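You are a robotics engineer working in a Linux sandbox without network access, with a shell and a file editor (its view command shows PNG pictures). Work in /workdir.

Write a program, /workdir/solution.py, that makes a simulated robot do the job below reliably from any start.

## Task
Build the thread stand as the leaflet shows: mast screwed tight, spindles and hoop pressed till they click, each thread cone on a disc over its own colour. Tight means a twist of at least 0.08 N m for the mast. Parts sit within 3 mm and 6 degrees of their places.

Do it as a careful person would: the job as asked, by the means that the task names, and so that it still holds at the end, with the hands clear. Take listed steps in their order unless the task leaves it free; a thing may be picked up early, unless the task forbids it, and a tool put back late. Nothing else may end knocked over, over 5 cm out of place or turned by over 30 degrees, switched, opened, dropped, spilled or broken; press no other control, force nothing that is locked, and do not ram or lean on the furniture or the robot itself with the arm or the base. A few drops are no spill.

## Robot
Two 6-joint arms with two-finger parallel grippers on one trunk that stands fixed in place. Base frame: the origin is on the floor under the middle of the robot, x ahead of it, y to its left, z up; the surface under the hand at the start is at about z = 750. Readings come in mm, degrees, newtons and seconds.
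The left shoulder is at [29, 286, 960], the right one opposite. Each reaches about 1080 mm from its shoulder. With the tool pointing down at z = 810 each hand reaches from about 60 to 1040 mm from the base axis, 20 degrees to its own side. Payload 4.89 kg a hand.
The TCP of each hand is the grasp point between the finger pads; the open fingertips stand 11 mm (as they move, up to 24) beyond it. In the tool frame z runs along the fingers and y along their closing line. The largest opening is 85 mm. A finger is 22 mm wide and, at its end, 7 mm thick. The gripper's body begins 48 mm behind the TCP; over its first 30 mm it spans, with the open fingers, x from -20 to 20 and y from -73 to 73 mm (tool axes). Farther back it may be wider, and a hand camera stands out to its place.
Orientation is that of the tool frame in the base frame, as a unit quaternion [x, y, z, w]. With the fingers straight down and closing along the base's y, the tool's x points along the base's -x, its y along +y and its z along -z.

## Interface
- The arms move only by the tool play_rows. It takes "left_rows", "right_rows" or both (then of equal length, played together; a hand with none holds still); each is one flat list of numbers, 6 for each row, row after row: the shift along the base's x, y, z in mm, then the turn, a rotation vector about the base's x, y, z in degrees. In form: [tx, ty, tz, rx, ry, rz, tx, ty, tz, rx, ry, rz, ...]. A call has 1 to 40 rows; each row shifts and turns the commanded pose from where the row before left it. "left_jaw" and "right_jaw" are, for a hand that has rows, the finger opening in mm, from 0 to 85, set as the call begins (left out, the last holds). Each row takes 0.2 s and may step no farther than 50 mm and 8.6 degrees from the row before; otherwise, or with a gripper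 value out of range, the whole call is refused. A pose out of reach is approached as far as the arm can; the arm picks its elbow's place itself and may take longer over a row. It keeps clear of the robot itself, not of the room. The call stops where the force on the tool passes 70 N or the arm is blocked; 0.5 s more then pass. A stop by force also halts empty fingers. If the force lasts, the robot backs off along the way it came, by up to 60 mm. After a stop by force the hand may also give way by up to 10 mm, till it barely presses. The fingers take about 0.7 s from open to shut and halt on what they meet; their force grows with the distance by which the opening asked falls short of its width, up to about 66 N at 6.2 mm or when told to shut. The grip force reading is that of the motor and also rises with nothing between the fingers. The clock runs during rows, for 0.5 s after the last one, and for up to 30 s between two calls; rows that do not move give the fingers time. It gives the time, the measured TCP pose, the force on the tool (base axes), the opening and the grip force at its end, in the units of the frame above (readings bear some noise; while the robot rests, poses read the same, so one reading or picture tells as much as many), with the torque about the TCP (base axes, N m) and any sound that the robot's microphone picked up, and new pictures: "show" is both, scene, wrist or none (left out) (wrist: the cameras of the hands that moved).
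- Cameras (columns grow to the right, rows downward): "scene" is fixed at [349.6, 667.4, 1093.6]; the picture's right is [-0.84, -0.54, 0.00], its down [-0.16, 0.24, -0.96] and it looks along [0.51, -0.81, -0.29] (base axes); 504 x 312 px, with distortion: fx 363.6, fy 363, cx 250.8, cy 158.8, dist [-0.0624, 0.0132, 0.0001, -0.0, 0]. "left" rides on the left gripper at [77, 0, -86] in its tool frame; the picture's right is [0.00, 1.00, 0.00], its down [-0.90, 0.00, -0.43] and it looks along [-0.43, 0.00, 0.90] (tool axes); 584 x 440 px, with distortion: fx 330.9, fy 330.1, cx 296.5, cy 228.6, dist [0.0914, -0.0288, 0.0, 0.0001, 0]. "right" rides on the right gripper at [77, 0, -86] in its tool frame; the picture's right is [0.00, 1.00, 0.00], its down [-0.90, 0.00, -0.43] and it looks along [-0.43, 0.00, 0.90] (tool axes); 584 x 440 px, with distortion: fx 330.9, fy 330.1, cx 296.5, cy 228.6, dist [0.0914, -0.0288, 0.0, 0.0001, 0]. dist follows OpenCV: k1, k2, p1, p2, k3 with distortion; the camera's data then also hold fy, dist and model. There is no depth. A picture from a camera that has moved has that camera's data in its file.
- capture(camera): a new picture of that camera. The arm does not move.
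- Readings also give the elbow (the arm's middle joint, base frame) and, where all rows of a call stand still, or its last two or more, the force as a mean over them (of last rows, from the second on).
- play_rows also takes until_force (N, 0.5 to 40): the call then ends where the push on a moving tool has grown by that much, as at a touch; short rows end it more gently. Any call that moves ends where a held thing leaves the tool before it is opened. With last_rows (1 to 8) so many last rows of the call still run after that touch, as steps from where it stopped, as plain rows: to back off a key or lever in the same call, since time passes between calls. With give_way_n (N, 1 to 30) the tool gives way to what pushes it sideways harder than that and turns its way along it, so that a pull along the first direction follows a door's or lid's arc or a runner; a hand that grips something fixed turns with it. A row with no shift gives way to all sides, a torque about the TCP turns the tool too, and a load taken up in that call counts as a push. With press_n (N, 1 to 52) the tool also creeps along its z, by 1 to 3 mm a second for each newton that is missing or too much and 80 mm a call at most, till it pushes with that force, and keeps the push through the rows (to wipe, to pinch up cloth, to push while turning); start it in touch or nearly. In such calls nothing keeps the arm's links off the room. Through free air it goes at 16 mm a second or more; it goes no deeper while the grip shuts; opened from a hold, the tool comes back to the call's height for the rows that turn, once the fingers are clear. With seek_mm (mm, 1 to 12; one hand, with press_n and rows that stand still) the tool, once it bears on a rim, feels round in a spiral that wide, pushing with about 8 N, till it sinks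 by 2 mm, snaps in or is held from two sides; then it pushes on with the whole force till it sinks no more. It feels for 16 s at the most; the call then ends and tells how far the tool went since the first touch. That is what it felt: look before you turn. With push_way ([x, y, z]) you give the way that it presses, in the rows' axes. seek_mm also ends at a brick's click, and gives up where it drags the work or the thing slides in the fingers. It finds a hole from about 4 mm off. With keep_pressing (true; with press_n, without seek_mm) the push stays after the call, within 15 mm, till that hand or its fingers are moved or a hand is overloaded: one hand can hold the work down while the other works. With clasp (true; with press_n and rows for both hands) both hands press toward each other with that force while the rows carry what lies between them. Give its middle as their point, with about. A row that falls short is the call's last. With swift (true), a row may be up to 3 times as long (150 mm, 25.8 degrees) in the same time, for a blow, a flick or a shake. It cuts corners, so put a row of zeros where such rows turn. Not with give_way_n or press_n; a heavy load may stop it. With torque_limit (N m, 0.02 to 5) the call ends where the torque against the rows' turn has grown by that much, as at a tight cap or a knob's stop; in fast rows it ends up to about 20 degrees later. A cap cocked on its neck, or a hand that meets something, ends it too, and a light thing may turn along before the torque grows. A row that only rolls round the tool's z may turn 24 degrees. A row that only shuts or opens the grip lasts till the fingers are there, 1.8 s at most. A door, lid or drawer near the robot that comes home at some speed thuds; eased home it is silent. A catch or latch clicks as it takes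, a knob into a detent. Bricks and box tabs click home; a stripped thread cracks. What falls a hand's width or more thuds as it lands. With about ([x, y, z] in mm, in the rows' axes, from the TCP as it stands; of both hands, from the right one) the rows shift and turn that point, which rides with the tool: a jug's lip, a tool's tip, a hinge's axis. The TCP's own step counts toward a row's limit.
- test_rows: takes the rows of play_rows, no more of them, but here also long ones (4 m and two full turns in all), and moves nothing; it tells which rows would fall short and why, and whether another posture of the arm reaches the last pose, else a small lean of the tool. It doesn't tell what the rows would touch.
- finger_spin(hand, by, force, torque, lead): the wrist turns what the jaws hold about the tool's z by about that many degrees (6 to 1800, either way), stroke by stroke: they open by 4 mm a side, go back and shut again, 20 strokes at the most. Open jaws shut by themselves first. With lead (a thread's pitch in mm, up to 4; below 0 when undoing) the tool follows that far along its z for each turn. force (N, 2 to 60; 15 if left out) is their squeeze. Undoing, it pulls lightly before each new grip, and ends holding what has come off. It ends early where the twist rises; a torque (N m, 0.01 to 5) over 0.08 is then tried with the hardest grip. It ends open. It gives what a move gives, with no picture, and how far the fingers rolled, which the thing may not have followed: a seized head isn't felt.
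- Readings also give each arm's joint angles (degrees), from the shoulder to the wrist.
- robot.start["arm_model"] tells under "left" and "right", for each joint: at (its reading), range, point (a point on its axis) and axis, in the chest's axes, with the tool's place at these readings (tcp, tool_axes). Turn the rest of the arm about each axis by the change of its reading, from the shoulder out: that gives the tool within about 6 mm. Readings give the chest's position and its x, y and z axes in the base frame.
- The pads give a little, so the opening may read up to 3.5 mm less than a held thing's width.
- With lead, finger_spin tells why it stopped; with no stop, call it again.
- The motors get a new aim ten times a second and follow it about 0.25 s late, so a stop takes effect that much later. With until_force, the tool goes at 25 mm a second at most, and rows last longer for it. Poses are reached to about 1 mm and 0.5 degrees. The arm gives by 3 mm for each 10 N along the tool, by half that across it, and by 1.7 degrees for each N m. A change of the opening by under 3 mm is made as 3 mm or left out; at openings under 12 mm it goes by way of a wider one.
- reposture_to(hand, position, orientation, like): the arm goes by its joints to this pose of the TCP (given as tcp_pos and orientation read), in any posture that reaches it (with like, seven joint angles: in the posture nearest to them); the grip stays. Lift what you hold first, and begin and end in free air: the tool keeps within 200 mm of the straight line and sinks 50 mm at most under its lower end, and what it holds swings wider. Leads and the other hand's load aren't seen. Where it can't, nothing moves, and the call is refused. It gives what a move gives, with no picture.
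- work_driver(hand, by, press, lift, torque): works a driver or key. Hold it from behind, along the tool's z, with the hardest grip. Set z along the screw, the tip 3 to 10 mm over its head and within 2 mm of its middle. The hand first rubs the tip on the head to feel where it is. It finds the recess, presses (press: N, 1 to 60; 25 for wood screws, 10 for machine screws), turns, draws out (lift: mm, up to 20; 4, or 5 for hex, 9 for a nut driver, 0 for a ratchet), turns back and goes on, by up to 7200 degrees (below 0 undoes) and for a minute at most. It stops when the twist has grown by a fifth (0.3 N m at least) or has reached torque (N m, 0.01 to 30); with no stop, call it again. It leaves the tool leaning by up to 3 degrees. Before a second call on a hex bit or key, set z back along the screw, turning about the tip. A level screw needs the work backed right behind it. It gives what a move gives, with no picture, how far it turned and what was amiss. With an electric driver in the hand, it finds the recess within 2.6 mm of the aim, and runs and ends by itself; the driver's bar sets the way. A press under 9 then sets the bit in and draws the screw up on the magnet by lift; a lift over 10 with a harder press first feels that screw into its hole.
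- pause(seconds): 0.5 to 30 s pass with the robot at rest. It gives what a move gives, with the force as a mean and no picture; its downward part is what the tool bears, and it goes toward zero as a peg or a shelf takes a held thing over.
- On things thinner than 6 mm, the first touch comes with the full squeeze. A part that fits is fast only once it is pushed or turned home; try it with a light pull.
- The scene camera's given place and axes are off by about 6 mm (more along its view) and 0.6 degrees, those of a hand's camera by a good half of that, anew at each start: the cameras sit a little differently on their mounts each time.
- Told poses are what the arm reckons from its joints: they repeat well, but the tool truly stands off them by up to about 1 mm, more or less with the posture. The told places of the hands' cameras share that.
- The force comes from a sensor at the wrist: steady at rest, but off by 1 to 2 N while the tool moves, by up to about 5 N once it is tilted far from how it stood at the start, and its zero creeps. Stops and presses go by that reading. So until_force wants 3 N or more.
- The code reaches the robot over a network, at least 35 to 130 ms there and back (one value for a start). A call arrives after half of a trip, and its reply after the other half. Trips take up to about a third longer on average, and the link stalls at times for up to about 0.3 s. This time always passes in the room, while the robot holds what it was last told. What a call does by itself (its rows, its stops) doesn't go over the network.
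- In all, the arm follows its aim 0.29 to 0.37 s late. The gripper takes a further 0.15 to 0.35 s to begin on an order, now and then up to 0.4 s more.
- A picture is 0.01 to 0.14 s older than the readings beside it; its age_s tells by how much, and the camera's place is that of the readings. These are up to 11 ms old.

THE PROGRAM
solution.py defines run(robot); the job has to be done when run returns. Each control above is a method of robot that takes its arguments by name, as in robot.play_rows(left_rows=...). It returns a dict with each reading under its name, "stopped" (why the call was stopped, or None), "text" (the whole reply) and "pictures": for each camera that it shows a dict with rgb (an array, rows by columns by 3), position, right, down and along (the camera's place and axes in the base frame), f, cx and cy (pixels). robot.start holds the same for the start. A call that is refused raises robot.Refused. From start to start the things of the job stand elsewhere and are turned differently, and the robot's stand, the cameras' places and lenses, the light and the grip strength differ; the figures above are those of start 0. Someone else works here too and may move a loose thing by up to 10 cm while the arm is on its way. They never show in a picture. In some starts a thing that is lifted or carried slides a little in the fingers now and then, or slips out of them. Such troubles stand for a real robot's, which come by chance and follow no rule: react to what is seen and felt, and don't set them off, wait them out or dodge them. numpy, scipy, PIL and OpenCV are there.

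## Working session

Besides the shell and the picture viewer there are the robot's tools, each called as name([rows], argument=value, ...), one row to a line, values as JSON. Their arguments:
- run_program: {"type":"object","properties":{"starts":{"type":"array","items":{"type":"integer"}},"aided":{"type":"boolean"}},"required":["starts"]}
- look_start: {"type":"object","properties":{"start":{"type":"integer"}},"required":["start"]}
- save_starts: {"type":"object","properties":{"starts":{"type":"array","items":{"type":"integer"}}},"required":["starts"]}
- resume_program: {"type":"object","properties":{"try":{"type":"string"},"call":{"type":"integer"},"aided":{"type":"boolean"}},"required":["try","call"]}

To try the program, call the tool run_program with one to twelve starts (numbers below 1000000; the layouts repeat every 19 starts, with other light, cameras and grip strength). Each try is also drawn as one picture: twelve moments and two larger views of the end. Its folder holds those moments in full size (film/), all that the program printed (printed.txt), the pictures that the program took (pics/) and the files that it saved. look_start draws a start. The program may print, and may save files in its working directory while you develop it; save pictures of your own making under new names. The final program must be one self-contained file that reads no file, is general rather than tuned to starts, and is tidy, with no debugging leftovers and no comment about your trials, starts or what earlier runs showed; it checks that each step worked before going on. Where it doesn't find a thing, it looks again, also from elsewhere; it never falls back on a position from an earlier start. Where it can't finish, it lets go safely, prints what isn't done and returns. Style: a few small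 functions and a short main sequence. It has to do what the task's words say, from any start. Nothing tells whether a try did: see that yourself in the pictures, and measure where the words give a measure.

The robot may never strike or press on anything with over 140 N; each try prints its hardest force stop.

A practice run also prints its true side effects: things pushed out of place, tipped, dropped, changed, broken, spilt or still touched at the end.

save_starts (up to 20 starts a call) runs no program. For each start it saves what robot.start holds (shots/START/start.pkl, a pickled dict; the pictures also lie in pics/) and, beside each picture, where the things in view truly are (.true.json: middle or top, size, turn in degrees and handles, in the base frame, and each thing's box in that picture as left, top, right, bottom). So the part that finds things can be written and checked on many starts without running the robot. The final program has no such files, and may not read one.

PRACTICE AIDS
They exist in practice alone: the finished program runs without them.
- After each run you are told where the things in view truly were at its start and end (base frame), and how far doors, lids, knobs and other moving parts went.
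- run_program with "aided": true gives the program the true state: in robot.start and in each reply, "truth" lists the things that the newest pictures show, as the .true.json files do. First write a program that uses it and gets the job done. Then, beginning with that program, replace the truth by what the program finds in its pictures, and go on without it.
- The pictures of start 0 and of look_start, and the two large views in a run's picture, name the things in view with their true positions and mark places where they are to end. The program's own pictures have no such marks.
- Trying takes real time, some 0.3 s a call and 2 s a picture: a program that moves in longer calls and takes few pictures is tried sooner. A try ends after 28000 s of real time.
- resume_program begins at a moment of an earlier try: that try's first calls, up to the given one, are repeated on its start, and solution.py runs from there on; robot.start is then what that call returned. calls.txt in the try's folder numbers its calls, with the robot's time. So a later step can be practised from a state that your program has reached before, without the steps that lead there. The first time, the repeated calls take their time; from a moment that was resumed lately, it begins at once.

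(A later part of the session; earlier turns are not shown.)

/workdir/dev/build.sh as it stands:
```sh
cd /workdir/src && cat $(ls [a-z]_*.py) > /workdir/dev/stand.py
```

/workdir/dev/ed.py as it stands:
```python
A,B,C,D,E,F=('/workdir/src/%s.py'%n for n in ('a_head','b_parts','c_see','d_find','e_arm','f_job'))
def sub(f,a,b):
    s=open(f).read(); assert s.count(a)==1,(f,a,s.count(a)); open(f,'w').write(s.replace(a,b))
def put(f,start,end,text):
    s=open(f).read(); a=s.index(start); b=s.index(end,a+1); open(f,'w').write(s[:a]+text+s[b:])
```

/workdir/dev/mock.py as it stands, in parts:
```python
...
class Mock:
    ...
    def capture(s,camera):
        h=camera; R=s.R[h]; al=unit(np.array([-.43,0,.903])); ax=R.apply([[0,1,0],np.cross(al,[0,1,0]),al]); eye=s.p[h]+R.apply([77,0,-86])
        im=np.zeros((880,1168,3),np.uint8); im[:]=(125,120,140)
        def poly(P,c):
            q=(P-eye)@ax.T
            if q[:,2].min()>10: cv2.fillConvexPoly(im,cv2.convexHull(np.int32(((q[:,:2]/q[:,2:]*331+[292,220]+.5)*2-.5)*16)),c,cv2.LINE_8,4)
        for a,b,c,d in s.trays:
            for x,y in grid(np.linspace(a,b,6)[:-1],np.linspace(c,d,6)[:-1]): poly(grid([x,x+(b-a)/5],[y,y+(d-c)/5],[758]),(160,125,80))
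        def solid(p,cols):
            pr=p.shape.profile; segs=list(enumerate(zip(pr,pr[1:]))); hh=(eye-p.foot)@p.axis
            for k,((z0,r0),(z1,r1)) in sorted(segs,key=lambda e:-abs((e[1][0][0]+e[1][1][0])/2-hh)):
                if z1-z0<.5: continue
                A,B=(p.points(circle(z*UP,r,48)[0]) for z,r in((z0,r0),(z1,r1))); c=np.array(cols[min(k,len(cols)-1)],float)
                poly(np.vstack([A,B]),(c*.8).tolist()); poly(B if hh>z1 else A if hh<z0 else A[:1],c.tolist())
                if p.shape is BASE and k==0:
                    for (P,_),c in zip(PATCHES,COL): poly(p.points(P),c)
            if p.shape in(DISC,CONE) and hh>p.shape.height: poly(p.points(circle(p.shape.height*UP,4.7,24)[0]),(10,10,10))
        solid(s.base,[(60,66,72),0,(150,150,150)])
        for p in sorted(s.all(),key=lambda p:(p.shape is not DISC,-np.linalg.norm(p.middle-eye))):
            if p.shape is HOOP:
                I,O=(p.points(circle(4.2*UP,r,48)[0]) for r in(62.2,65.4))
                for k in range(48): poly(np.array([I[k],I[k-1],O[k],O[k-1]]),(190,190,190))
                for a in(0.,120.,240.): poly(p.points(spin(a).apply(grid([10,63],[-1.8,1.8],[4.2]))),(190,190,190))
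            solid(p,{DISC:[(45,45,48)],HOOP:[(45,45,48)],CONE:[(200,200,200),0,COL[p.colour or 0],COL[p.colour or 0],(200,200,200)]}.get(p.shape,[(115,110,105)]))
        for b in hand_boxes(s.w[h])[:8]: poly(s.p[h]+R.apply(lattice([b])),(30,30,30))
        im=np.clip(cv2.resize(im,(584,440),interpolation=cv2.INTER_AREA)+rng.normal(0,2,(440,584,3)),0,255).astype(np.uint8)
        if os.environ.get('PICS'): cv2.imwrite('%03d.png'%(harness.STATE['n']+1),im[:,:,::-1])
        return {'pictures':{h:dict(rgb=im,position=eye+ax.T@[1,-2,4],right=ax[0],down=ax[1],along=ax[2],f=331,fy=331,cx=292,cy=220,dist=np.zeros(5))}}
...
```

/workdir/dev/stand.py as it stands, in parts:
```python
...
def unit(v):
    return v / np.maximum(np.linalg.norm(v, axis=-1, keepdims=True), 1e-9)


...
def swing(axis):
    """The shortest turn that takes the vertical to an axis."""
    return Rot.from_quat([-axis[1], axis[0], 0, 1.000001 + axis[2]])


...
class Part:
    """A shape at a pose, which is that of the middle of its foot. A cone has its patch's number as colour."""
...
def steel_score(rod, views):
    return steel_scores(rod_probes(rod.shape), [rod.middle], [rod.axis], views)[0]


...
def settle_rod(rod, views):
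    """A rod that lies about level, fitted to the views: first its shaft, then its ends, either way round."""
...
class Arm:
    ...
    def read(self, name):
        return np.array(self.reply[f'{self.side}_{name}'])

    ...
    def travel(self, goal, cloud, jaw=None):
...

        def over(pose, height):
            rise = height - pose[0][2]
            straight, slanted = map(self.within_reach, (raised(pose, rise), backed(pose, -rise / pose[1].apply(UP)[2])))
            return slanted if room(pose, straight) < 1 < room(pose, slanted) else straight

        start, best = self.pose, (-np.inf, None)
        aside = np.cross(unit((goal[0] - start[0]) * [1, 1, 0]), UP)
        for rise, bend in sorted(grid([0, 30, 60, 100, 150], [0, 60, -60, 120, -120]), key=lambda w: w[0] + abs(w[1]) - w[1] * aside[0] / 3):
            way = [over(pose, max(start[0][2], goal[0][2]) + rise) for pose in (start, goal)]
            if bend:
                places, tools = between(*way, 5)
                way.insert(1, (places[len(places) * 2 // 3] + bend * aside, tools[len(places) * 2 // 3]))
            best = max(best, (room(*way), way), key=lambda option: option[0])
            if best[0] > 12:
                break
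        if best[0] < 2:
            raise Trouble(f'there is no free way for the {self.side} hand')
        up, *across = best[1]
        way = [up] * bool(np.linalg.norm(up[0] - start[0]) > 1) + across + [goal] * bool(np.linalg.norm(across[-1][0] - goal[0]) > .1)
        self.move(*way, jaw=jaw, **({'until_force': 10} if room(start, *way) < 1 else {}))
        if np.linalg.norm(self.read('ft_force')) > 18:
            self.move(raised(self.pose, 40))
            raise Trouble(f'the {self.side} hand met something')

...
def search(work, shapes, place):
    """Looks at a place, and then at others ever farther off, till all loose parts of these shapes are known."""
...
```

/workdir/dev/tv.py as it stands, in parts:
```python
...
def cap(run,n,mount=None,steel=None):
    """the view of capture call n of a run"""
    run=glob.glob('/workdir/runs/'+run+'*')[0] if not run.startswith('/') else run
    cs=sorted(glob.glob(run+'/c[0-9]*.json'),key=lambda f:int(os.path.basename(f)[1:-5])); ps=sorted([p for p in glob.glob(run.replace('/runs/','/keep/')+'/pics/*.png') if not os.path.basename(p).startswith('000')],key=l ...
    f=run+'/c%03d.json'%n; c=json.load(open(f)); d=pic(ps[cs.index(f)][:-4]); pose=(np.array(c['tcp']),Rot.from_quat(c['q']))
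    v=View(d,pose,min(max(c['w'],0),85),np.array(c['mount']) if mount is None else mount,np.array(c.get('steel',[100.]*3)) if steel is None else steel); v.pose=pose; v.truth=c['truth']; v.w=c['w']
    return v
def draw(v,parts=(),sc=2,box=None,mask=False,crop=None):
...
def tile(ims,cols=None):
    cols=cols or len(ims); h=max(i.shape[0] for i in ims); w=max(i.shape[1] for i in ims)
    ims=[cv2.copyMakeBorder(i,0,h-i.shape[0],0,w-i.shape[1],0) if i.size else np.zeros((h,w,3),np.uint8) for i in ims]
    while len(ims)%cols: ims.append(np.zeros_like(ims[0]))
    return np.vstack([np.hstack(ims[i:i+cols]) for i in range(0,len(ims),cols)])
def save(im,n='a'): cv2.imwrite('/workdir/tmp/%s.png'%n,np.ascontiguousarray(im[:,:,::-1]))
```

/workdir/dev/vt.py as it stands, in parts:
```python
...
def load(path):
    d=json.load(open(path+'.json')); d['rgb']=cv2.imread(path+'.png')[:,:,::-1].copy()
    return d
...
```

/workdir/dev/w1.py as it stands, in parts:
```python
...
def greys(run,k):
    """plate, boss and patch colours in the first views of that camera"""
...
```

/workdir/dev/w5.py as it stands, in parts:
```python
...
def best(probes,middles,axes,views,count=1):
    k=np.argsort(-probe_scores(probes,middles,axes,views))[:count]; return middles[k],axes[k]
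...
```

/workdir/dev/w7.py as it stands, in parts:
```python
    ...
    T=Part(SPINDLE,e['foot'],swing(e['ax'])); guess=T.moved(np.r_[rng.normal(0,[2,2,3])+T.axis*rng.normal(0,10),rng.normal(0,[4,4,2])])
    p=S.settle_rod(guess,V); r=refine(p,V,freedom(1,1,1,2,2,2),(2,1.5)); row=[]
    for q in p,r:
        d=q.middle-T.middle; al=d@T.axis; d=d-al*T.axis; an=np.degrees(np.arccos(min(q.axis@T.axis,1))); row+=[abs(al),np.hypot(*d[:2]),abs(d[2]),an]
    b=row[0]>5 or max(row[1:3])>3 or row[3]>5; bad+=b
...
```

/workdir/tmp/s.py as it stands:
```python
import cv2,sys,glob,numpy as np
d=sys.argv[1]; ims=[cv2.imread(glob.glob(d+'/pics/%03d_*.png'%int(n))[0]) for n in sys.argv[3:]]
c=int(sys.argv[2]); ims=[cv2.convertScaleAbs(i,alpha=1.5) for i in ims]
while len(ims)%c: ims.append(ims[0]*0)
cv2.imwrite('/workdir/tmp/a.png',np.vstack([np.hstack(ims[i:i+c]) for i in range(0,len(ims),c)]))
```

```bash
cd /workdir; sed -i 's/\[(115,110,105)\]/[(175,175,175)]/' dev/mock.py; echo '{}' > dev/conf.json
cat > tmp/carry.py <<'E'
import re,sys
src=open('/workdir/dev/stand.py').read()
src=src.replace("        up, *across = best[1]\n","        up, *across = best[1]\n        if self.load: print('CARRY',self.load.shape.name,rise,bend,round(best[0]),round(across[0][0][2]),round(sum(np.linalg.norm(a[0]-b[0]) for a,b in zip([start]+best[1],best[1]+[goal]))))\n")
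src=src.replace("key=lambda w: w[0] + abs","key=lambda w: %s*w[0] + abs"%sys.argv[2])
import types; m=types.ModuleType('stand'); sys.modules['stand']=m; exec(src,vars(m)); sys.argv=['x',sys.argv[1]]; exec(open('/workdir/dev/mock.py').read())
E
for L in 0 9; do (dev/py tmp/carry.py $L 1 | grep -E "CARRY|layout" | cut -d' ' -f3- | tr '\n' '|' > tmp/o0.txt) & (sleep 1; cd tmp; mkdir -p x; ../dev/py carry.py $((L+1)) 4 | grep -E "CARRY|layout" | cut -d' ' -f3- | tr '\n' '|' > o1.txt); wait; cat tmp/o0.txt; echo; cat tmp/o1.txt; echo; done
```

```text
mast 30.0 0.0 24 1026 385|spindle 0.0 120.0 15 894 352|spindle 0.0 0.0 16 894 224|spindle 60.0 0.0 18 954 389|spindle 0.0 0.0 14 894 209|spindle 30.0 0.0 19 924 312|spindle 0.0 0.0 15 894 231|disc 100.0 0.0 29 1012 504|disc 0.0 0.0 18 912 293|disc 60.0 0.0 15 971 467|disc 0.0 0.0 20 912 300|disc 0.0 0.0 18 912 369|disc 0.0 0.0 18 913 324|cone 0.0 0.0 15 951 357|cone 0.0 60.0 13 951 476|cone 30.0 0.0 29 981 335|cone 0.0 0.0 20 951 391|cone 0.0 0.0 18 951 373|cone 0.0 0.0 20 951 283|hoop 0.0 0.0 21 1012 439|-1 0 parts 20 mounted 20 OK sim 759 tight 15|
mast 0.0 0.0 38 996 293|spindle 0.0 120.0 16 894 359|spindle 0.0 0.0 16 894 225|spindle 0.0 0.0 14 894 279|spindle 0.0 -60.0 18 894 247|spindle 0.0 0.0 14 894 264|spindle 0.0 0.0 21 894 235|disc 0.0 60.0 20 912 360|disc 30.0 120.0 13 941 533|disc 0.0 0.0 20 912 344|disc 60.0 0.0 25 971 505|disc 0.0 0.0 20 912 347|disc 0.0 0.0 18 912 368|cone 30.0 -60.0 19 981 405|cone 0.0 -60.0 17 951 324|cone 0.0 0.0 13 951 427|cone 0.0 0.0 20 951 346|cone 0.0 0.0 20 951 298|cone 0.0 0.0 19 951 269|hoop 0.0 0.0 21 1012 498|-1 0 parts 20 mounted 20 OK sim 719 tight 24|
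mast 30.0 0.0 24 1026 408|spindle 0.0 60.0 15 894 289|spindle 30.0 -60.0 14 924 379|spindle 0.0 0.0 15 894 262|spindle 60.0 0.0 21 954 402|spindle 0.0 0.0 18 894 247|spindle 0.0 0.0 17 894 260|disc 100.0 0.0 29 1012 515|disc 60.0 0.0 24 971 401|disc 60.0 0.0 18 972 468|disc 30.0 0.0 12 941 346|disc 0.0 0.0 20 912 349|disc 0.0 0.0 19 912 319|cone 100.0 0.0 28 1051 588|cone 0.0 0.0 20 951 294|cone 0.0 60.0 16 951 482|cone 0.0 0.0 18 951 410|cone 0.0 0.0 20 951 406|cone 0.0 0.0 16 951 282|hoop 0.0 0.0 21 1012 435|-1 0 parts 20 mounted 20 OK sim 754 tight 24|
mast 0.0 60.0 29 996 358|spindle 0.0 60.0 15 894 273|spindle 0.0 -60.0 14 894 297|spindle 0.0 0.0 15 894 248|spindle 0.0 -120.0 19 894 362|spindle 0.0 0.0 13 894 234|spindle 0.0 0.0 20 894 239|disc 0.0 120.0 20 912 431|disc 60.0 0.0 23 971 413|disc 0.0 0.0 12 912 359|disc 30.0 0.0 13 941 357|disc 0.0 0.0 20 912 372|disc 0.0 0.0 17 913 355|cone 100.0 0.0 29 1051 585|cone 0.0 0.0 17 951 302|cone 0.0 60.0 18 951 487|cone 0.0 0.0 20 951 421|cone 0.0 0.0 20 951 406|cone 0.0 0.0 20 951 296|hoop 0.0 0.0 21 1012 428|-1 0 parts 20 mounted 20 OK sim 745 tight 24|
```

```bash
cd /workdir; cat > tmp/e.py <<'E'
import sys; sys.path.insert(0,'/workdir/dev')
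from ed import *
sub(E,"key=lambda w: w[0] + abs(w[1]) - w[1] * aside[0] / 3","key=lambda w: 3 * w[0] + abs(w[1]) - .6 * w[1] * aside[0]")
E
python3 tmp/e.py; sh dev/build.sh; awk '/INJECT/{f=1} f' runs/037_start186/log.txt | grep -E "INJECT|PRINT|^found|^plan|until_force=(4|12)|jaw=(0.0|[0-9]\.[0-9]) " | cut -c1-200 | sed 's/stopped: the tool//' | head -70
```

```text
INJECT spindle 15 24
PRINT Trouble: the spindle slipped out of the fingers.
found spindle[657.6  66.2 760.1] l22 h-0 err[-66.2 -47.5  -9.4] m0.26[0.3, 0.06, 0.39]
plan spindle[657.6  66.2 760.1] l22 h-0 err[-66.2 -47.5  -9.4] -> left held [-0.0 -0.0 88.5] t0 
PRINT Trouble: the spindle is not where it was.
found spindle[653.1  67.6 774.1] l94 h-0 err[-49.1 -16.7 -46.8] m0.38[0.05, -0.01, 0.49]
plan spindle[653.1  67.6 774.1] l94 h-0 err[-49.1 -16.7 -46.8] -> None 
plan spindle[658.7  82.6 774.1] l94 h-0 err[-43.5  -1.8 -46.8] -> None 
plan spindle[644.7  45.1 774.1] l94 h-0 err[-57.5 -39.2 -46.8] -> None 
plan spindle[661.5  90.1 774.1] l94 h-0 err[-40.7   5.7 -46.8] -> None 
plan spindle[641.9  37.6 774.1] l94 h-0 err[-60.3 -46.7 -46.8] -> None 
plan spindle[664.3  97.6 774.1] l94 h-0 err[-37.9  13.2 -46.8] -> None 
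plan spindle[667.1 105.1 774.1] l94 h-0 err[-35.1  20.7 -46.8] -> None 
plan spindle[639.1  30.1 774.1] l94 h-0 err[-63.1 -54.2 -46.8] -> None 
plan spindle[636.3  22.6 774.1] l94 h-0 err[-65.9 -61.7 -46.8] -> None 
plan spindle[669.9 112.6 774.1] l94 h-0 err[-32.3  28.2 -46.8] -> None 
plan spindle[633.5  15.1 774.1] l94 h-0 err[-68.7 -69.2 -46.8] -> None 
plan spindle[672.7 120.1 774.1] l94 h-0 err[-29.5  35.7 -46.8] -> left held [44.4  0.0 34.4] t75 side 
  #186 t650 l play until_force=4 rows=31 [692.2 164.4 790.5] h62 l32 F [0.4 0.3 2.0] Mz -0.05 w 15.2 0.3 ["stopped in row 30 (left hand): the force on the tool changed by as much as was asked; the com
  #188 t653 l play rows=6 jaw=0.0 [692.6 165.0 793.9] h62 l32 F [0.4 2.5 4.0] Mz -0.02 w 0.0 37.6 
  #189 t658 l play until_force=12 rows=18 [715.6 229.7 792.1] h62 l32 F [0.3 0.0 0.2] Mz -0.08 w 0.0 37.9 
PRINT Trouble: the spindle had to be slid out.
found spindle[643.5  71.4 773.6] l94 h0 err[-52.6 -15.6 -46.9] m0.40[0.1, 0.04, 0.44]
plan spindle[643.5  71.4 773.6] l94 h0 err[-52.6 -15.6 -46.9] -> None 
plan spindle[654.8  92.6 773.6] l94 h0 err[-41.4   5.6 -46.9] -> None 
plan spindle[651.0  85.6 773.6] l94 h0 err[-45.1  -1.5 -46.9] -> None 
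plan spindle[632.3  50.2 773.6] l94 h0 err[-63.9 -36.8 -46.9] -> None 
plan spindle[628.5  43.2 773.6] l94 h0 err[-67.6 -43.9 -46.9] -> None 
plan spindle[624.8  36.1 773.6] l94 h0 err[-71.4 -51.0 -46.9] -> None 
plan spindle[658.5  99.7 773.6] l94 h0 err[-37.6  12.6 -46.9] -> None 
plan spindle[662.3 106.8 773.6] l94 h0 err[-33.8  19.7 -46.9] -> None 
plan spindle[666.0 113.8 773.6] l94 h0 err[-30.1  26.8 -46.9] -> None 
  #215 t758 r play rows=26 jaw=0.0 [619.0   7.9 893.2] h62 l24 F [-0.2  1.0  1.5] Mz -0.02 w 0.0 41.3 
  #216 t764 r play until_force=4 rows=31 [639.0  47.6 790.6] h62 l24 F [-0.4  1.1  1.4] Mz -0.02 w 0.0 41.1 ["stopped in row 30 (right hand): the force on the tool changed by as much as was asked; the
  #218 t768 r play rows=6 jaw=0.0 [639.1  47.7 791.4] h62 l24 F [-0.8  1.3  0.7] Mz -0.04 w 0.0 41.4 
  #219 t770 r play until_force=12 rows=9 [652.5  74.3 792.2] h62 l24 F [0.2 0.8 1.7] Mz 0.0 w 0.0 41.4 
  #220 t772 r play rows=6 jaw=0.0 [652.7  74.3 792.2] h62 l24 F [0.0 0.9 1.6] Mz 0.0 w 0.0 41.4 
PRINT Trouble: the spindle had to be slid out.
found spindle[647.6  88.7 773.9] l96 h1 err[-41.3  -3.2 -48.7] m0.36[0.11, -0.01, 0.27]
plan spindle[647.6  88.7 773.9] l96 h1 err[-41.3  -3.2 -48.7] -> None 
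plan spindle[666.6  74.1 773.9] l96 h1 err[-22.4 -17.9 -48.7] -> None 
plan spindle[637.8  76.1 773.9] l96 h1 err[-51.1 -15.8 -48.7] -> None 
plan spindle[657.4 101.4 773.9] l96 h1 err[-31.6   9.5 -48.7] -> None 
plan spindle[662.3 107.7 773.9] l96 h1 err[-26.7  15.8 -48.7] -> None 
plan spindle[667.2 114.0 773.9] l96 h1 err[-21.8  22.1 -48.7] -> None 
plan spindle[672.1 120.4 773.9] l96 h1 err[-16.9  28.5 -48.7] -> None 
plan spindle[677.0 126.7 773.9] l96 h1 err[-12.0  34.8 -48.7] -> None 
plan spindle[681.9 133.0 773.9] l96 h1 err[ -7.1  41.1 -48.7] -> left held [32.8  0.0 32.0] t75 side 
  #246 t885 l play until_force=4 rows=31 [712.1 165.9 796.0] h45 l48 F [-0.9  0.3  1.8] Mz 0.0 w 15.6 0.5 ["stopped in row 28 (left hand): the force on the tool changed by as much as was asked; the co
  #248 t889 l play rows=6 jaw=0.0 [711.6 165.1 798.0] h45 l48 F [0.0 0.9 0.4] Mz -0.01 w 0.0 41.7 
  #249 t893 l play until_force=12 rows=18 [754.9 221.5 797.2] h45 l48 F [-0.3  0.8  0.4] Mz 0.01 w 0.0 41.4 
PRINT Trouble: the spindle had to be slid out.
found spindle[648.2  88.5 773.3] l93 h-0 err[-42.9  -1.6 -46.4] m0.36[0.12, -0.12, 0.38]
plan spindle[648.2  88.5 773.3] l93 h-0 err[-42.9  -1.6 -46.4] -> None 
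plan spindle[639.1  75.3 773.3] l93 h-0 err[-52.0 -14.8 -46.4] -> None 
plan spindle[667.9  74.8 773.3] l93 h-0 err[-23.1 -15.3 -46.4] -> None 
plan spindle[634.5  68.7 773.3] l93 h-0 err[-56.5 -21.4 -46.4] -> left held [24.7  0.0  8.9] t118 side 
  #275 t996 r play rows=31 jaw=0.0 [654.8 223.3 885.4] h-35 l32 F [-0.2  0.5  0.9] Mz 0.0 w 0.0 42.0 
  #276 t1002 r play until_force=4 rows=31 [702.5 190.7 784.8] h-35 l32 F [0.7 0.6 0.4] Mz -0.05 w 0.0 41.5 
  #278 t1006 r play rows=6 jaw=0.0 [702.3 190.7 785.7] h-35 l32 F [1.3 0.4 0.0] Mz -0.05 w 0.0 41.7 
  #279 t1007 r play until_force=12 rows=9 [693.1 178.0 788.5] h-35 l32 F [-1.2  2.1  3.1] Mz -0.04 w 0.0 42.5 ["stopped in row 6 (right hand): the force on the tool changed by as much as was asked; th
  #280 t1009 r play rows=6 jaw=0.0 [693.4 178.3 788.3] h-35 l32 F [-0.3  3.1  4.0] Mz -0.06 w 0.0 42.1 
PRINT Trouble: the spindle had to be slid out.
found spindle[643.5  81.3 773.5] l93 h-0 err[-47.7  -8.7 -45.9] m0.40[0.15, -0.0, 0.4]
plan spindle[643.5  81.3 773.5] l93 h-0 err[-47.7  -8.7 -45.9] -> None 
plan spindle[652.6  94.5 773.5] l93 h-0 err[-38.7   4.5 -45.9] -> None 
plan spindle[630.0  61.5 773.5] l93 h-0 err[-61.3 -28.5 -45.9] -> left held [30.0  0.0  6.1] t118 side 
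  #305 t1103 l play until_force=10 rows=38 jaw=0.0 [692.8  70.4 974.4] h100 l3 F [-0.6 -0.8  0.4] Mz -0.03 w 8.0 52.0 ["stopped in row 2 (left hand): the force on the tool changed by as much as was as
PRINT Trouble: the left hand did not get to its place: stopped in row 2 (left hand): the force on the tool changed by as much as was asked; the commanded pose now lies on the row's line, as far along 
found spindle[644.8  81.5 773.6] l92 h-1 err[-47.6  -8.4 -45.4] m0.39[0.13, -0.01, 0.4]
```

```bash
cd /workdir; grep -nE "picture|^found|settle_rod" runs/037_start186/log.txt | awk -F'#' '/picture/{split($2,a," "); last=a[1]; next} {print last, substr($0,1,150)}' | grep found | tail -9; cat > tmp/t.py <<'E'
from w1 import *
run='037_start186'; o=[]; import re
N=[]
for l in open('/workdir/runs/%s/log.txt'%run):
    if l.endswith('picture\n'): N.append(int(l.split()[0][1:]))
    if l.startswith('settle_rod'): f=np.array(l.split('[')[1].split(']')[0].split(),float); ax=unit(np.array(eval(l.split('axis')[1].split('(')[0])))
    if l.startswith('found spindle') and ' l9' in l:
        V=[cap(run,k,steel=greys(run,k)['boss']) for k in N[-6:]]; old=Part(SPINDLE,f,swing(ax)); p=settle_rod(old,V); print(N[-6],old.foot,old.axis,p.foot,p.axis,round(float(steel_score(p,V)),2)); o.append(draw(V[3],[old],1.2,crop=(130,80,450,360)))
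save(tile(o[:8],4))
E
dev/py tmp/t.py
```

```text
184 261:found spindle[653.1  67.6 774.1] l94 h-0 err[-49.1 -16.7 -46.8] m0.38[0.05, -0.01, 0.49]
213 308:found spindle[643.5  71.4 773.6] l94 h0 err[-52.6 -15.6 -46.9] m0.40[0.1, 0.04, 0.44]
244 354:found spindle[647.6  88.7 773.9] l96 h1 err[-41.3  -3.2 -48.7] m0.36[0.11, -0.01, 0.27]
273 398:found spindle[648.2  88.5 773.3] l93 h-0 err[-42.9  -1.6 -46.4] m0.36[0.12, -0.12, 0.38]
304 439:found spindle[643.5  81.3 773.5] l93 h-0 err[-47.7  -8.7 -45.9] m0.40[0.15, -0.0, 0.4]
327 471:found spindle[644.8  81.5 773.6] l92 h-1 err[-47.6  -8.4 -45.4] m0.39[0.13, -0.01, 0.4]
406 563:found spindle[644.7  80.5 773.7] l93 h-0 err[-47.2  -9.7 -45.8] m0.45[0.14, 0.15, 0.46]
437 604:found spindle[642.6  76.8 773.9] l94 h0 err[-46.9 -15.2 -46.3] m0.44[0.16, 0.03, 0.45]
466 644:found spindle[640.6  72.8 773.9] l94 h0 err[-48.0 -19.9 -46.4] m0.44[0.15, 0.07, 0.47]
174 [653.1  67.6 774.1] [ 0.35  0.93 -0.08] [653.64  67.68 779.5 ] [ 0.34  0.93 -0.14] 0.76
203 [643.5  71.4 773.6] [ 0.47  0.88 -0.07] [643.08  72.09 778.06] [ 0.47  0.87 -0.12] 0.74
234 [647.6  88.7 773.9] [ 0.61  0.79 -0.11] [648.72  88.7  778.25] [ 0.56  0.82 -0.09] 0.73
263 [648.2  88.5 773.3] [ 0.57  0.82 -0.05] [648.22  88.54 778.91] [ 0.56  0.82 -0.09] 0.72
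294 [643.5  81.3 773.5] [ 0.56  0.82 -0.05] [643.21  81.17 774.71] [ 0.57  0.82 -0.06] 0.71
317 [644.8  81.5 773.6] [ 0.56  0.83 -0.04] [644.42  81.15 775.23] [ 0.56  0.83 -0.05] 0.73
396 [644.7  80.5 773.7] [ 0.57  0.82 -0.05] [645.51  80.66 778.97] [ 0.56  0.82 -0.1 ] 0.78
427 [642.6  76.8 773.9] [ 0.62  0.78 -0.06] [643.02  76.72 779.11] [ 0.61  0.78 -0.11] 0.76
456 [640.6  72.8 773.9] [ 0.64  0.77 -0.06] [641.67  73.22 778.15] [ 0.63  0.77 -0.11] 0.81
```

View /workdir/tmp/a.png

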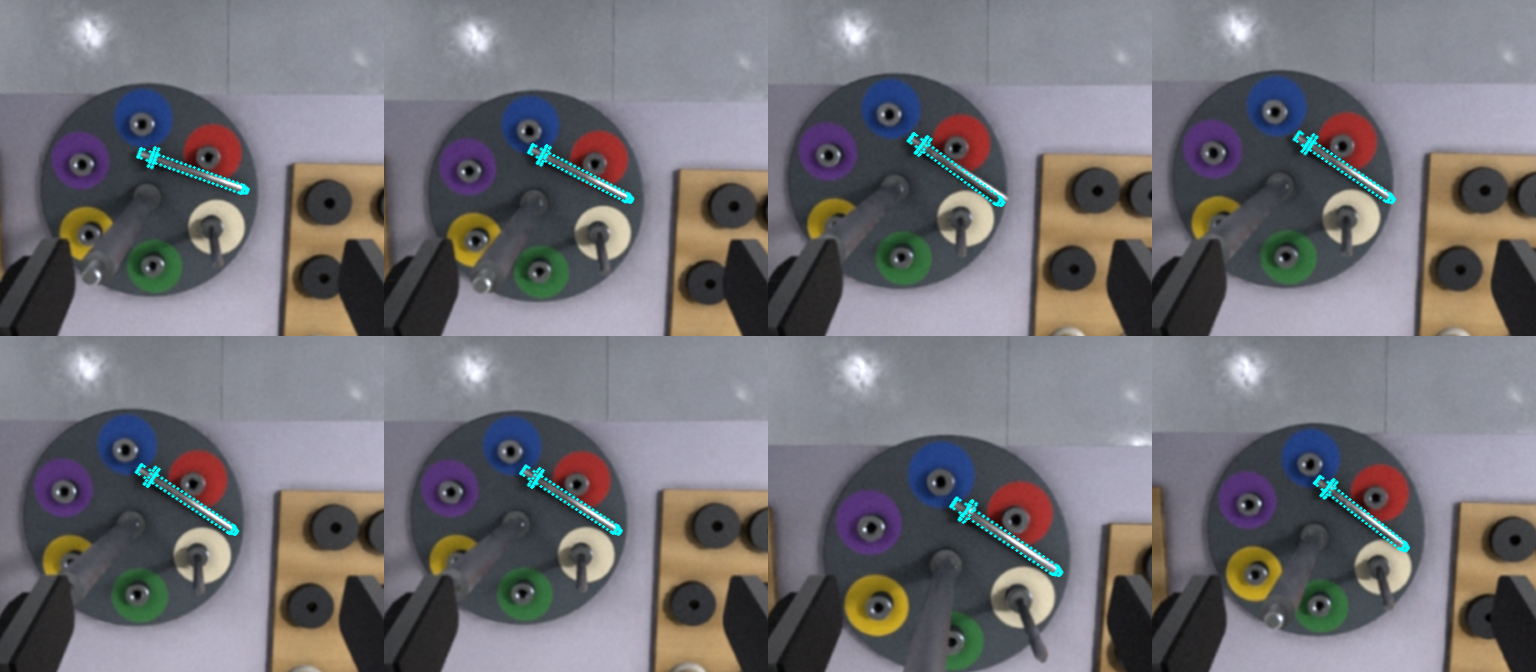

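```bash
cd /workdir; cat > tmp/s5.py <<'E'
import glob,re,sys,numpy as np
for f in sorted(glob.glob('/workdir/runs/%s/log.txt'%sys.argv[1])):
    L=[l for l in open(f) if l.startswith(('  #','PRINT'))]; out=''
    for i,l in enumerate(L):
        if 'had to be slid' in l:
            k=max(j for j in range(i) if 'until_force=4 ' in L[j]); P=lambda s:np.array(re.search(r'\[(.*?)\] h',s)[1].split(),float); W=lambda s:float(re.search(r' w (\S+)',s)[1])
            s=l.split('the ')[1][:2]+('-pinch' if W(L[k])>3 else '-push')+' l'+re.search(r' l(\d+)',L[k])[1]
            m=[j for j in range(k,i) if 'until_force=12' in L[j]]
            s+=' blocked' if not m else (' w%.0f'%W(L[m[0]-1]) if W(L[k])>3 else '')+' %.0f%s'%(np.linalg.norm(P(L[m[0]])-P(L[m[0]-1])),'!'*('stopped' in L[m[0]]))
            out+=s+' | '
    if out: print(f.split('/')[-2],out, 'BUILT' if 'is built' in open(f).read() else '')
E
python3 tmp/s5.py '03[5-7]*'; sed -i 's/row+=\[abs(al),np.hypot(\*d\[:2\]),abs(d\[2\]),an\]/row+=[abs(al),np.hypot(*d[:2]),d[2],an]/; s/r=refine(p,V,freedom(1,1,1,2,2,2),(2,1.5))/r=refine(p.raised(-1.5),V,freedom(2,2,2,3,3,3),(3,2,1.5))/' dev/w7.py; dev/two dev/w7.py
```

```text
035_start150 sp-pinch l0 w8 17 | sp-push l16 39 | sp-pinch l16 w18 5! |  
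035_start157 sp-push l24 80 | sp-pinch l16 w0 20 | sp-pinch l48 w8 11! | sp-push l48 30 |  
035_start168 ma-push l16 70 |  
036_start173 di-push l16 80 | di-push l16 79 | di-push l32 79 | di-push l40 49! | di-push l48 39! | di-push l48 32! | di-push l48 37! | di-push l40 40! | di-push l48 34! | di-push l48 40! |  
036_start178 sp-pinch l40 w8 9! | sp-push l40 53! | sp-push l40 20! | sp-pinch l8 w0 14! | sp-push l48 21! |  
037_start185 sp-pinch l40 w8 8! | sp-push l40 30 | sp-push l40 60 | sp-push l16 16! |  
037_start186 sp-pinch l32 w0 69 | sp-push l24 30 | sp-pinch l48 w0 71 | sp-push l32 16! | sp-push l24 29 | sp-push l40 30 | sp-push l48 22! |  
037_start189 sp-push l24 40 | sp-push l48 50 | sp-push l8 30 |  BUILT
BAD 14 [0.1 0.5 1.4 5.4 0.1 0.1 0.3 4.5] 0.80
BAD 46 [1.2 0.2 3.  1.  0.2 0.5 0.7 0.6] 0.41
2 [ 0.57  0.33  0.62  1.71  0.41  0.3  -0.42  1.46  0.71] [3.19 1.26 2.87 4.8  3.19 0.89 1.82 5.5  0.92] [0.42 0.49 0.49] 50
BAD 25 [3.5 2.  3.8 0.5 2.9 1.5 1.7 2.1] 0.77
1 [ 0.52  0.32  0.78  1.61  0.27  0.2  -0.54  0.72  0.76] [1.85 1.32 2.53 3.5  1.8  0.92 1.05 1.74 0.91] [0.51 0.61 0.61] 52
```

```bash
cd /workdir; wc -l src/*.py; cat src/a_head.py src/b_parts.py
```

```text
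   77 src/a_head.py
  141 src/b_parts.py
  141 src/c_see.py
  218 src/d_find.py
  190 src/e_arm.py
  647 src/f_job.py
 1414 total
"""Builds the thread stand: mast, six spindles, six discs, six cones by colour, hoop.

Lengths are mm, angles degrees, forces N. Every part is a turned shape that is found by laying its
outline on the edges in the hand cameras' pictures. A pose is a pair (position, rotation).
"""
import copy
import functools
import itertools

import cv2
import numpy as np
from scipy.optimize import least_squares
from scipy.spatial.transform import Rotation as Rot

UP = np.array([0., 0., 1.])
TABLE, TRAY = 750., 758.
PLAY = 16
FAINT = .2


class Trouble(Exception):
    """A step did not work."""


def unit(v):
    return v / np.maximum(np.linalg.norm(v, axis=-1, keepdims=True), 1e-9)


def grid(*ranges):
    return np.stack(np.meshgrid(*ranges, indexing='ij'), -1).reshape(-1, len(ranges)).astype(float)


def turn(vector):
    return Rot.from_rotvec(vector, degrees=True)


def spin(heading):
    return turn(np.multiply.outer(heading, UP))


def level(heading):
    return spin(heading).apply([1, 0, 0])


def bearing(way):
    return np.degrees(np.arctan2(way[1], way[0]))


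def swing(axis):
    """The shortest turn that takes the vertical to an axis."""
    return Rot.from_quat([-axis[1], axis[0], 0, 1.000001 + axis[2]])


def lean(axis):
    return np.degrees(np.arccos(np.clip(axis[..., 2], -1, 1)))


def directions(leans, step):
    """Axes all round, about step degrees apart, at each of these leans."""
    return np.vstack([spin(np.linspace(0, 360, int(360 * np.sin(np.radians(a)) / step) + 1, endpoint=False))
                      .apply(turn([0, a, 0]).apply(UP)) for a in leans])


def pointing(heading, tilt=0.):
    """The fingers down, tilted forward, and then turned to a heading."""
    return spin(heading) * turn(np.multiply.outer(180. - tilt, [0, 1, 0]))


def heading_of(tool):
    q = (tool * pointing(0).inv()).as_quat(canonical=True)
    return np.degrees(2 * np.arctan2(q[..., 2], q[..., 3]))


def inverse(pose):
    return -pose[1].inv().apply(pose[0]), pose[1].inv()


# ---------------------------------------------------------------- the parts

def circle(centre, radius, count):
    """Points on a level circle, and its tangents there."""
    angles = np.arange(count) * 360 / count
    return centre + radius * level(angles), level(angles + 90)


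class Shape:
    """A turned part, given by the (height, radius) corners of its profile from foot to top.

    rings are further circles that show on it; marks are edges that repeat every period degrees.
    It is gripped from its top at the height grip, from its side at one of the heights waists, and lift takes it
    clear of its holder even if it slides. On the stand its foot begins to engage entry above its seat and rests,
    before it is screwed, pressed or let slide, rest above it. It stands on one of floors, and counts as seen
    from a likeness of match on. leanings are the axes at which it is sought when it does not stand upright.
    """

    def __init__(self, name, profile, rings=(), marks=(), period=10, grip=0, waists=(), lift=44, entry=0, rest=0,
                 floors=(TRAY, TABLE), match=.5, leanings=None):
        self.name, self.profile, self.period = name, np.array(profile, np.float32), period
        self.grip, self.waists, self.lift, self.entry, self.rest = grip, waists, lift, entry, rest
        self.floors, self.match, self.leanings = floors, match, leanings
        self.height, self.radius = float(profile[-1][0]), float(max(r for _, r in [*profile, *rings]))
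        self.width = 2 * np.interp(grip, *self.profile.T)
        self.marks = [np.vstack(arrays) for arrays in zip(*marks, (np.zeros((0, 3)),) * 2)]
        edges = []
        for z, r in [*profile, *rings]:
            count = int(np.clip(r, 16, 48))
            edges += [(z, r, (k + .5) * 2 * np.pi / count, 0, 0) for k in range(count)]
        for (z0, r0), (z1, r1) in zip(profile, profile[1:]):
            count = int((z1 - z0) / 4)
            edges += [(z0 + (z1 - z0) * t, r0 + (r1 - r0) * t, 0, side, (r1 - r0) / (z1 - z0))
                      for t in (np.arange(count) + .5) / max(count, 1) for side in (-1, 1)]
        self.edges = np.array(edges, np.float32)
        low, ring = self.edges[:, 0] < self.height / 2, self.edges[:, 3] == 0
        self.ends, self.shaft = (low & ring, ~low & ring), ~low & ~ring
        walls = [(z, np.interp(z, *self.profile.T)) for z in np.arange(self.height - 10, 0, -10)]
        self.cloud = np.vstack([circle(z * UP, r, int(np.clip(r * .7, 6, 40)))[0] for z, r in [*profile, *rings, *walls]])

    def outline(self, foot, axis, eye, pick=slice(None)):
        """Edge points and tangents as seen from eye, and which are in sight, for many poses at once."""
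        z, r, angle, side, slope = self.edges[pick].T
        foot, axis = np.float32(foot), np.float32(axis)
        to_eye = np.float32(eye) - foot
        high = (to_eye * axis).sum(-1, keepdims=True)
        far = np.linalg.norm(to_eye - high * axis, axis=-1, keepdims=True)
        u = unit(to_eye - high * axis)
        frame = np.stack([u, np.cross(axis, u), axis], -2)
        graze = (r + slope * (high - z)) / np.maximum(far, 1e-3)
        angle = angle + side * np.arccos(np.clip(graze, -1, 1))
        cos, sin, ring = np.cos(angle), np.sin(angle), 1 - side * side
        points = np.stack([r * cos, r * sin, z + 0 * cos], -1)
        tangents = np.stack([slope * cos - ring * sin, slope * sin + ring * cos, side * side + 0 * cos], -1)
        seen = (ring > 0) | (np.abs(graze) < 1)
        ray = unit(np.stack([far, 0 * far, high], -1) - points)
        for step in (1.5, 5, 12, 25, 50):
            x, y, h = np.moveaxis(points + step * ray, -1, 0)
            seen &= np.hypot(x, y) > np.interp(h, *self.profile.T, left=0, right=0) - .2
        return foot[..., None, :] + points @ frame, tangents @ frame, seen


PLATE = 14.5
SOCKETS = 64 * level(60. * np.arange(6))
PATCHES = [circle(69 * way + PLATE * UP, 26, 40) for way in unit(SOCKETS)]
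SPOKES = [(np.outer(np.arange(18, 60, 4), level(a)) + side * level(a + 90) + 4.2 * UP, np.tile(level(a), (11, 1)))
          for a in (0, 120, 240) for side in (-1.8, 1.8)]

BASE = Shape('base', [(0, 100), (PLATE, 100), (PLATE + .1, 12), (28, 12)], marks=PATCHES, period=60, grip=28, match=.3)
MAST = Shape('mast', [(0, 7.8), (170, 7.8), (170.1, 4), (179.5, 4), (181, 2.7)],
             grip=126, waists=(80, 55, 30), lift=100, entry=8, rest=8, floors=(TRAY, TABLE, TABLE + PLATE), match=.33,
             leanings=directions((3, 6), 3))
SPINDLE = Shape('spindle', [(0, 4), (10.9, 4), (11, 9), (14.3, 9), (14.4, 3.9), (97.5, 3.9), (102, 2)],
                grip=76, waists=(34, 46, 28), entry=11, rest=6, floors=(TRAY + 4,), match=.25, leanings=directions((7, 14, 21), 6))
DISC = Shape('disc', [(0, 21), (10, 21)], [(10, 4.8)], grip=6, entry=87, rest=28, match=.55,
             leanings=directions((0, 15, 30, 50), 15))
CONE = Shape('cone', [(0, 21), (6, 21), (6.1, 17.7), (58, 16.8), (61, 10), (69, 10)], [(69, 4.7)],
             grip=52, waists=(18,), entry=77, match=.42, leanings=directions((20, 35, 50, 65, 80, 93), 14))
HOOP = Shape('hoop', [(0, 12), (25, 12)], [(4.2, 62.2), (4.2, 65.4)], marks=SPOKES, period=120,
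             grip=20, entry=12, rest=1.5, match=.45, leanings=directions((7, 14), 6))
RODS = MAST, SPINDLE


class Part:
    """A shape at a pose, which is that of the middle of its foot. A cone has its patch's number as colour."""

    def __init__(self, shape, foot, rotation=Rot.identity(), colour=None):
        self.shape, self.foot, self.rotation, self.colour = shape, np.array(foot, float), rotation, colour
        self.pose, self.axis = (self.foot, rotation), rotation.apply(UP)
        self.middle = self.foot + self.axis * shape.height / 2

    def points(self, local):
        return self.foot + self.rotation.apply(local)

    def carried(self, pose):
        """The part, given in the axes of that pose, in the outer axes."""
        return Part(self.shape, pose[0] + pose[1].apply(self.foot), pose[1] * self.rotation, self.colour)

    def moved(self, change):
        """Shifted by change[:3] and turned about its middle by change[3:]."""
        foot = self.middle + change[:3] + turn(change[3:]).apply(self.foot - self.middle)
        return Part(self.shape, foot, turn(change[3:]) * self.rotation, self.colour)

    def raised(self, height):
        return self.moved(np.r_[height * UP, 0, 0, 0])

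    def turned(self, angle):
        return self.moved(np.r_[0, 0, 0, angle * self.axis])

    def marks(self):
        points, tangents = self.shape.marks
        return self.points(points), self.rotation.apply(tangents), np.ones(len(points), bool)

    def outline(self, eye):
        return [np.concatenate(pair) for pair in zip(self.shape.outline(self.foot, self.axis, eye), self.marks())]

    def cloud(self):
        return self.points(self.shape.cloud)


def hand_boxes(opening):
    """The gripper as boxes in the tool frame, each as (lowest corner, highest corner), fingers first."""
    y, tip = opening / 2, fingertip(opening)
    finger = [((-11, y, tip - 12), (11, y + 9, tip)), ((-11, y, tip - 38), (11, y + 14, tip - 12)),
              ((-19, y + 3, tip - 58), (19, y + 31, tip - 38)), ((-19, y + 3, -62), (19, 48 + y * .6, tip - 58))]
    fingers = [box for a, b in finger for box in ((a, b), ((a[0], -b[1], a[2]), (b[0], -a[1], b[2])))]
    body = [((-20, -61 - y * .28, -100), (20, 61 + y * .28, -48)), ((-38, -27, -190), (38, 27, -78)),
            ((-27, -38, -190), (27, 38, -78)), ((-54, -18, -118), (-30, 18, -81)), ((38, -14, -112), (97, 14, -80))]
    return np.array(fingers + body, float)


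def lattice(boxes, count=2):
    """Points throughout boxes; with a count of 2 their corners."""
    return np.vstack([grid(*np.linspace(*box, count).T) for box in boxes])


def fingertip(opening):
    """How far the fingertips stand beyond the TCP."""
    return np.sqrt(57 ** 2 - (opening / 2 - 5) ** 2) - 32.5
```

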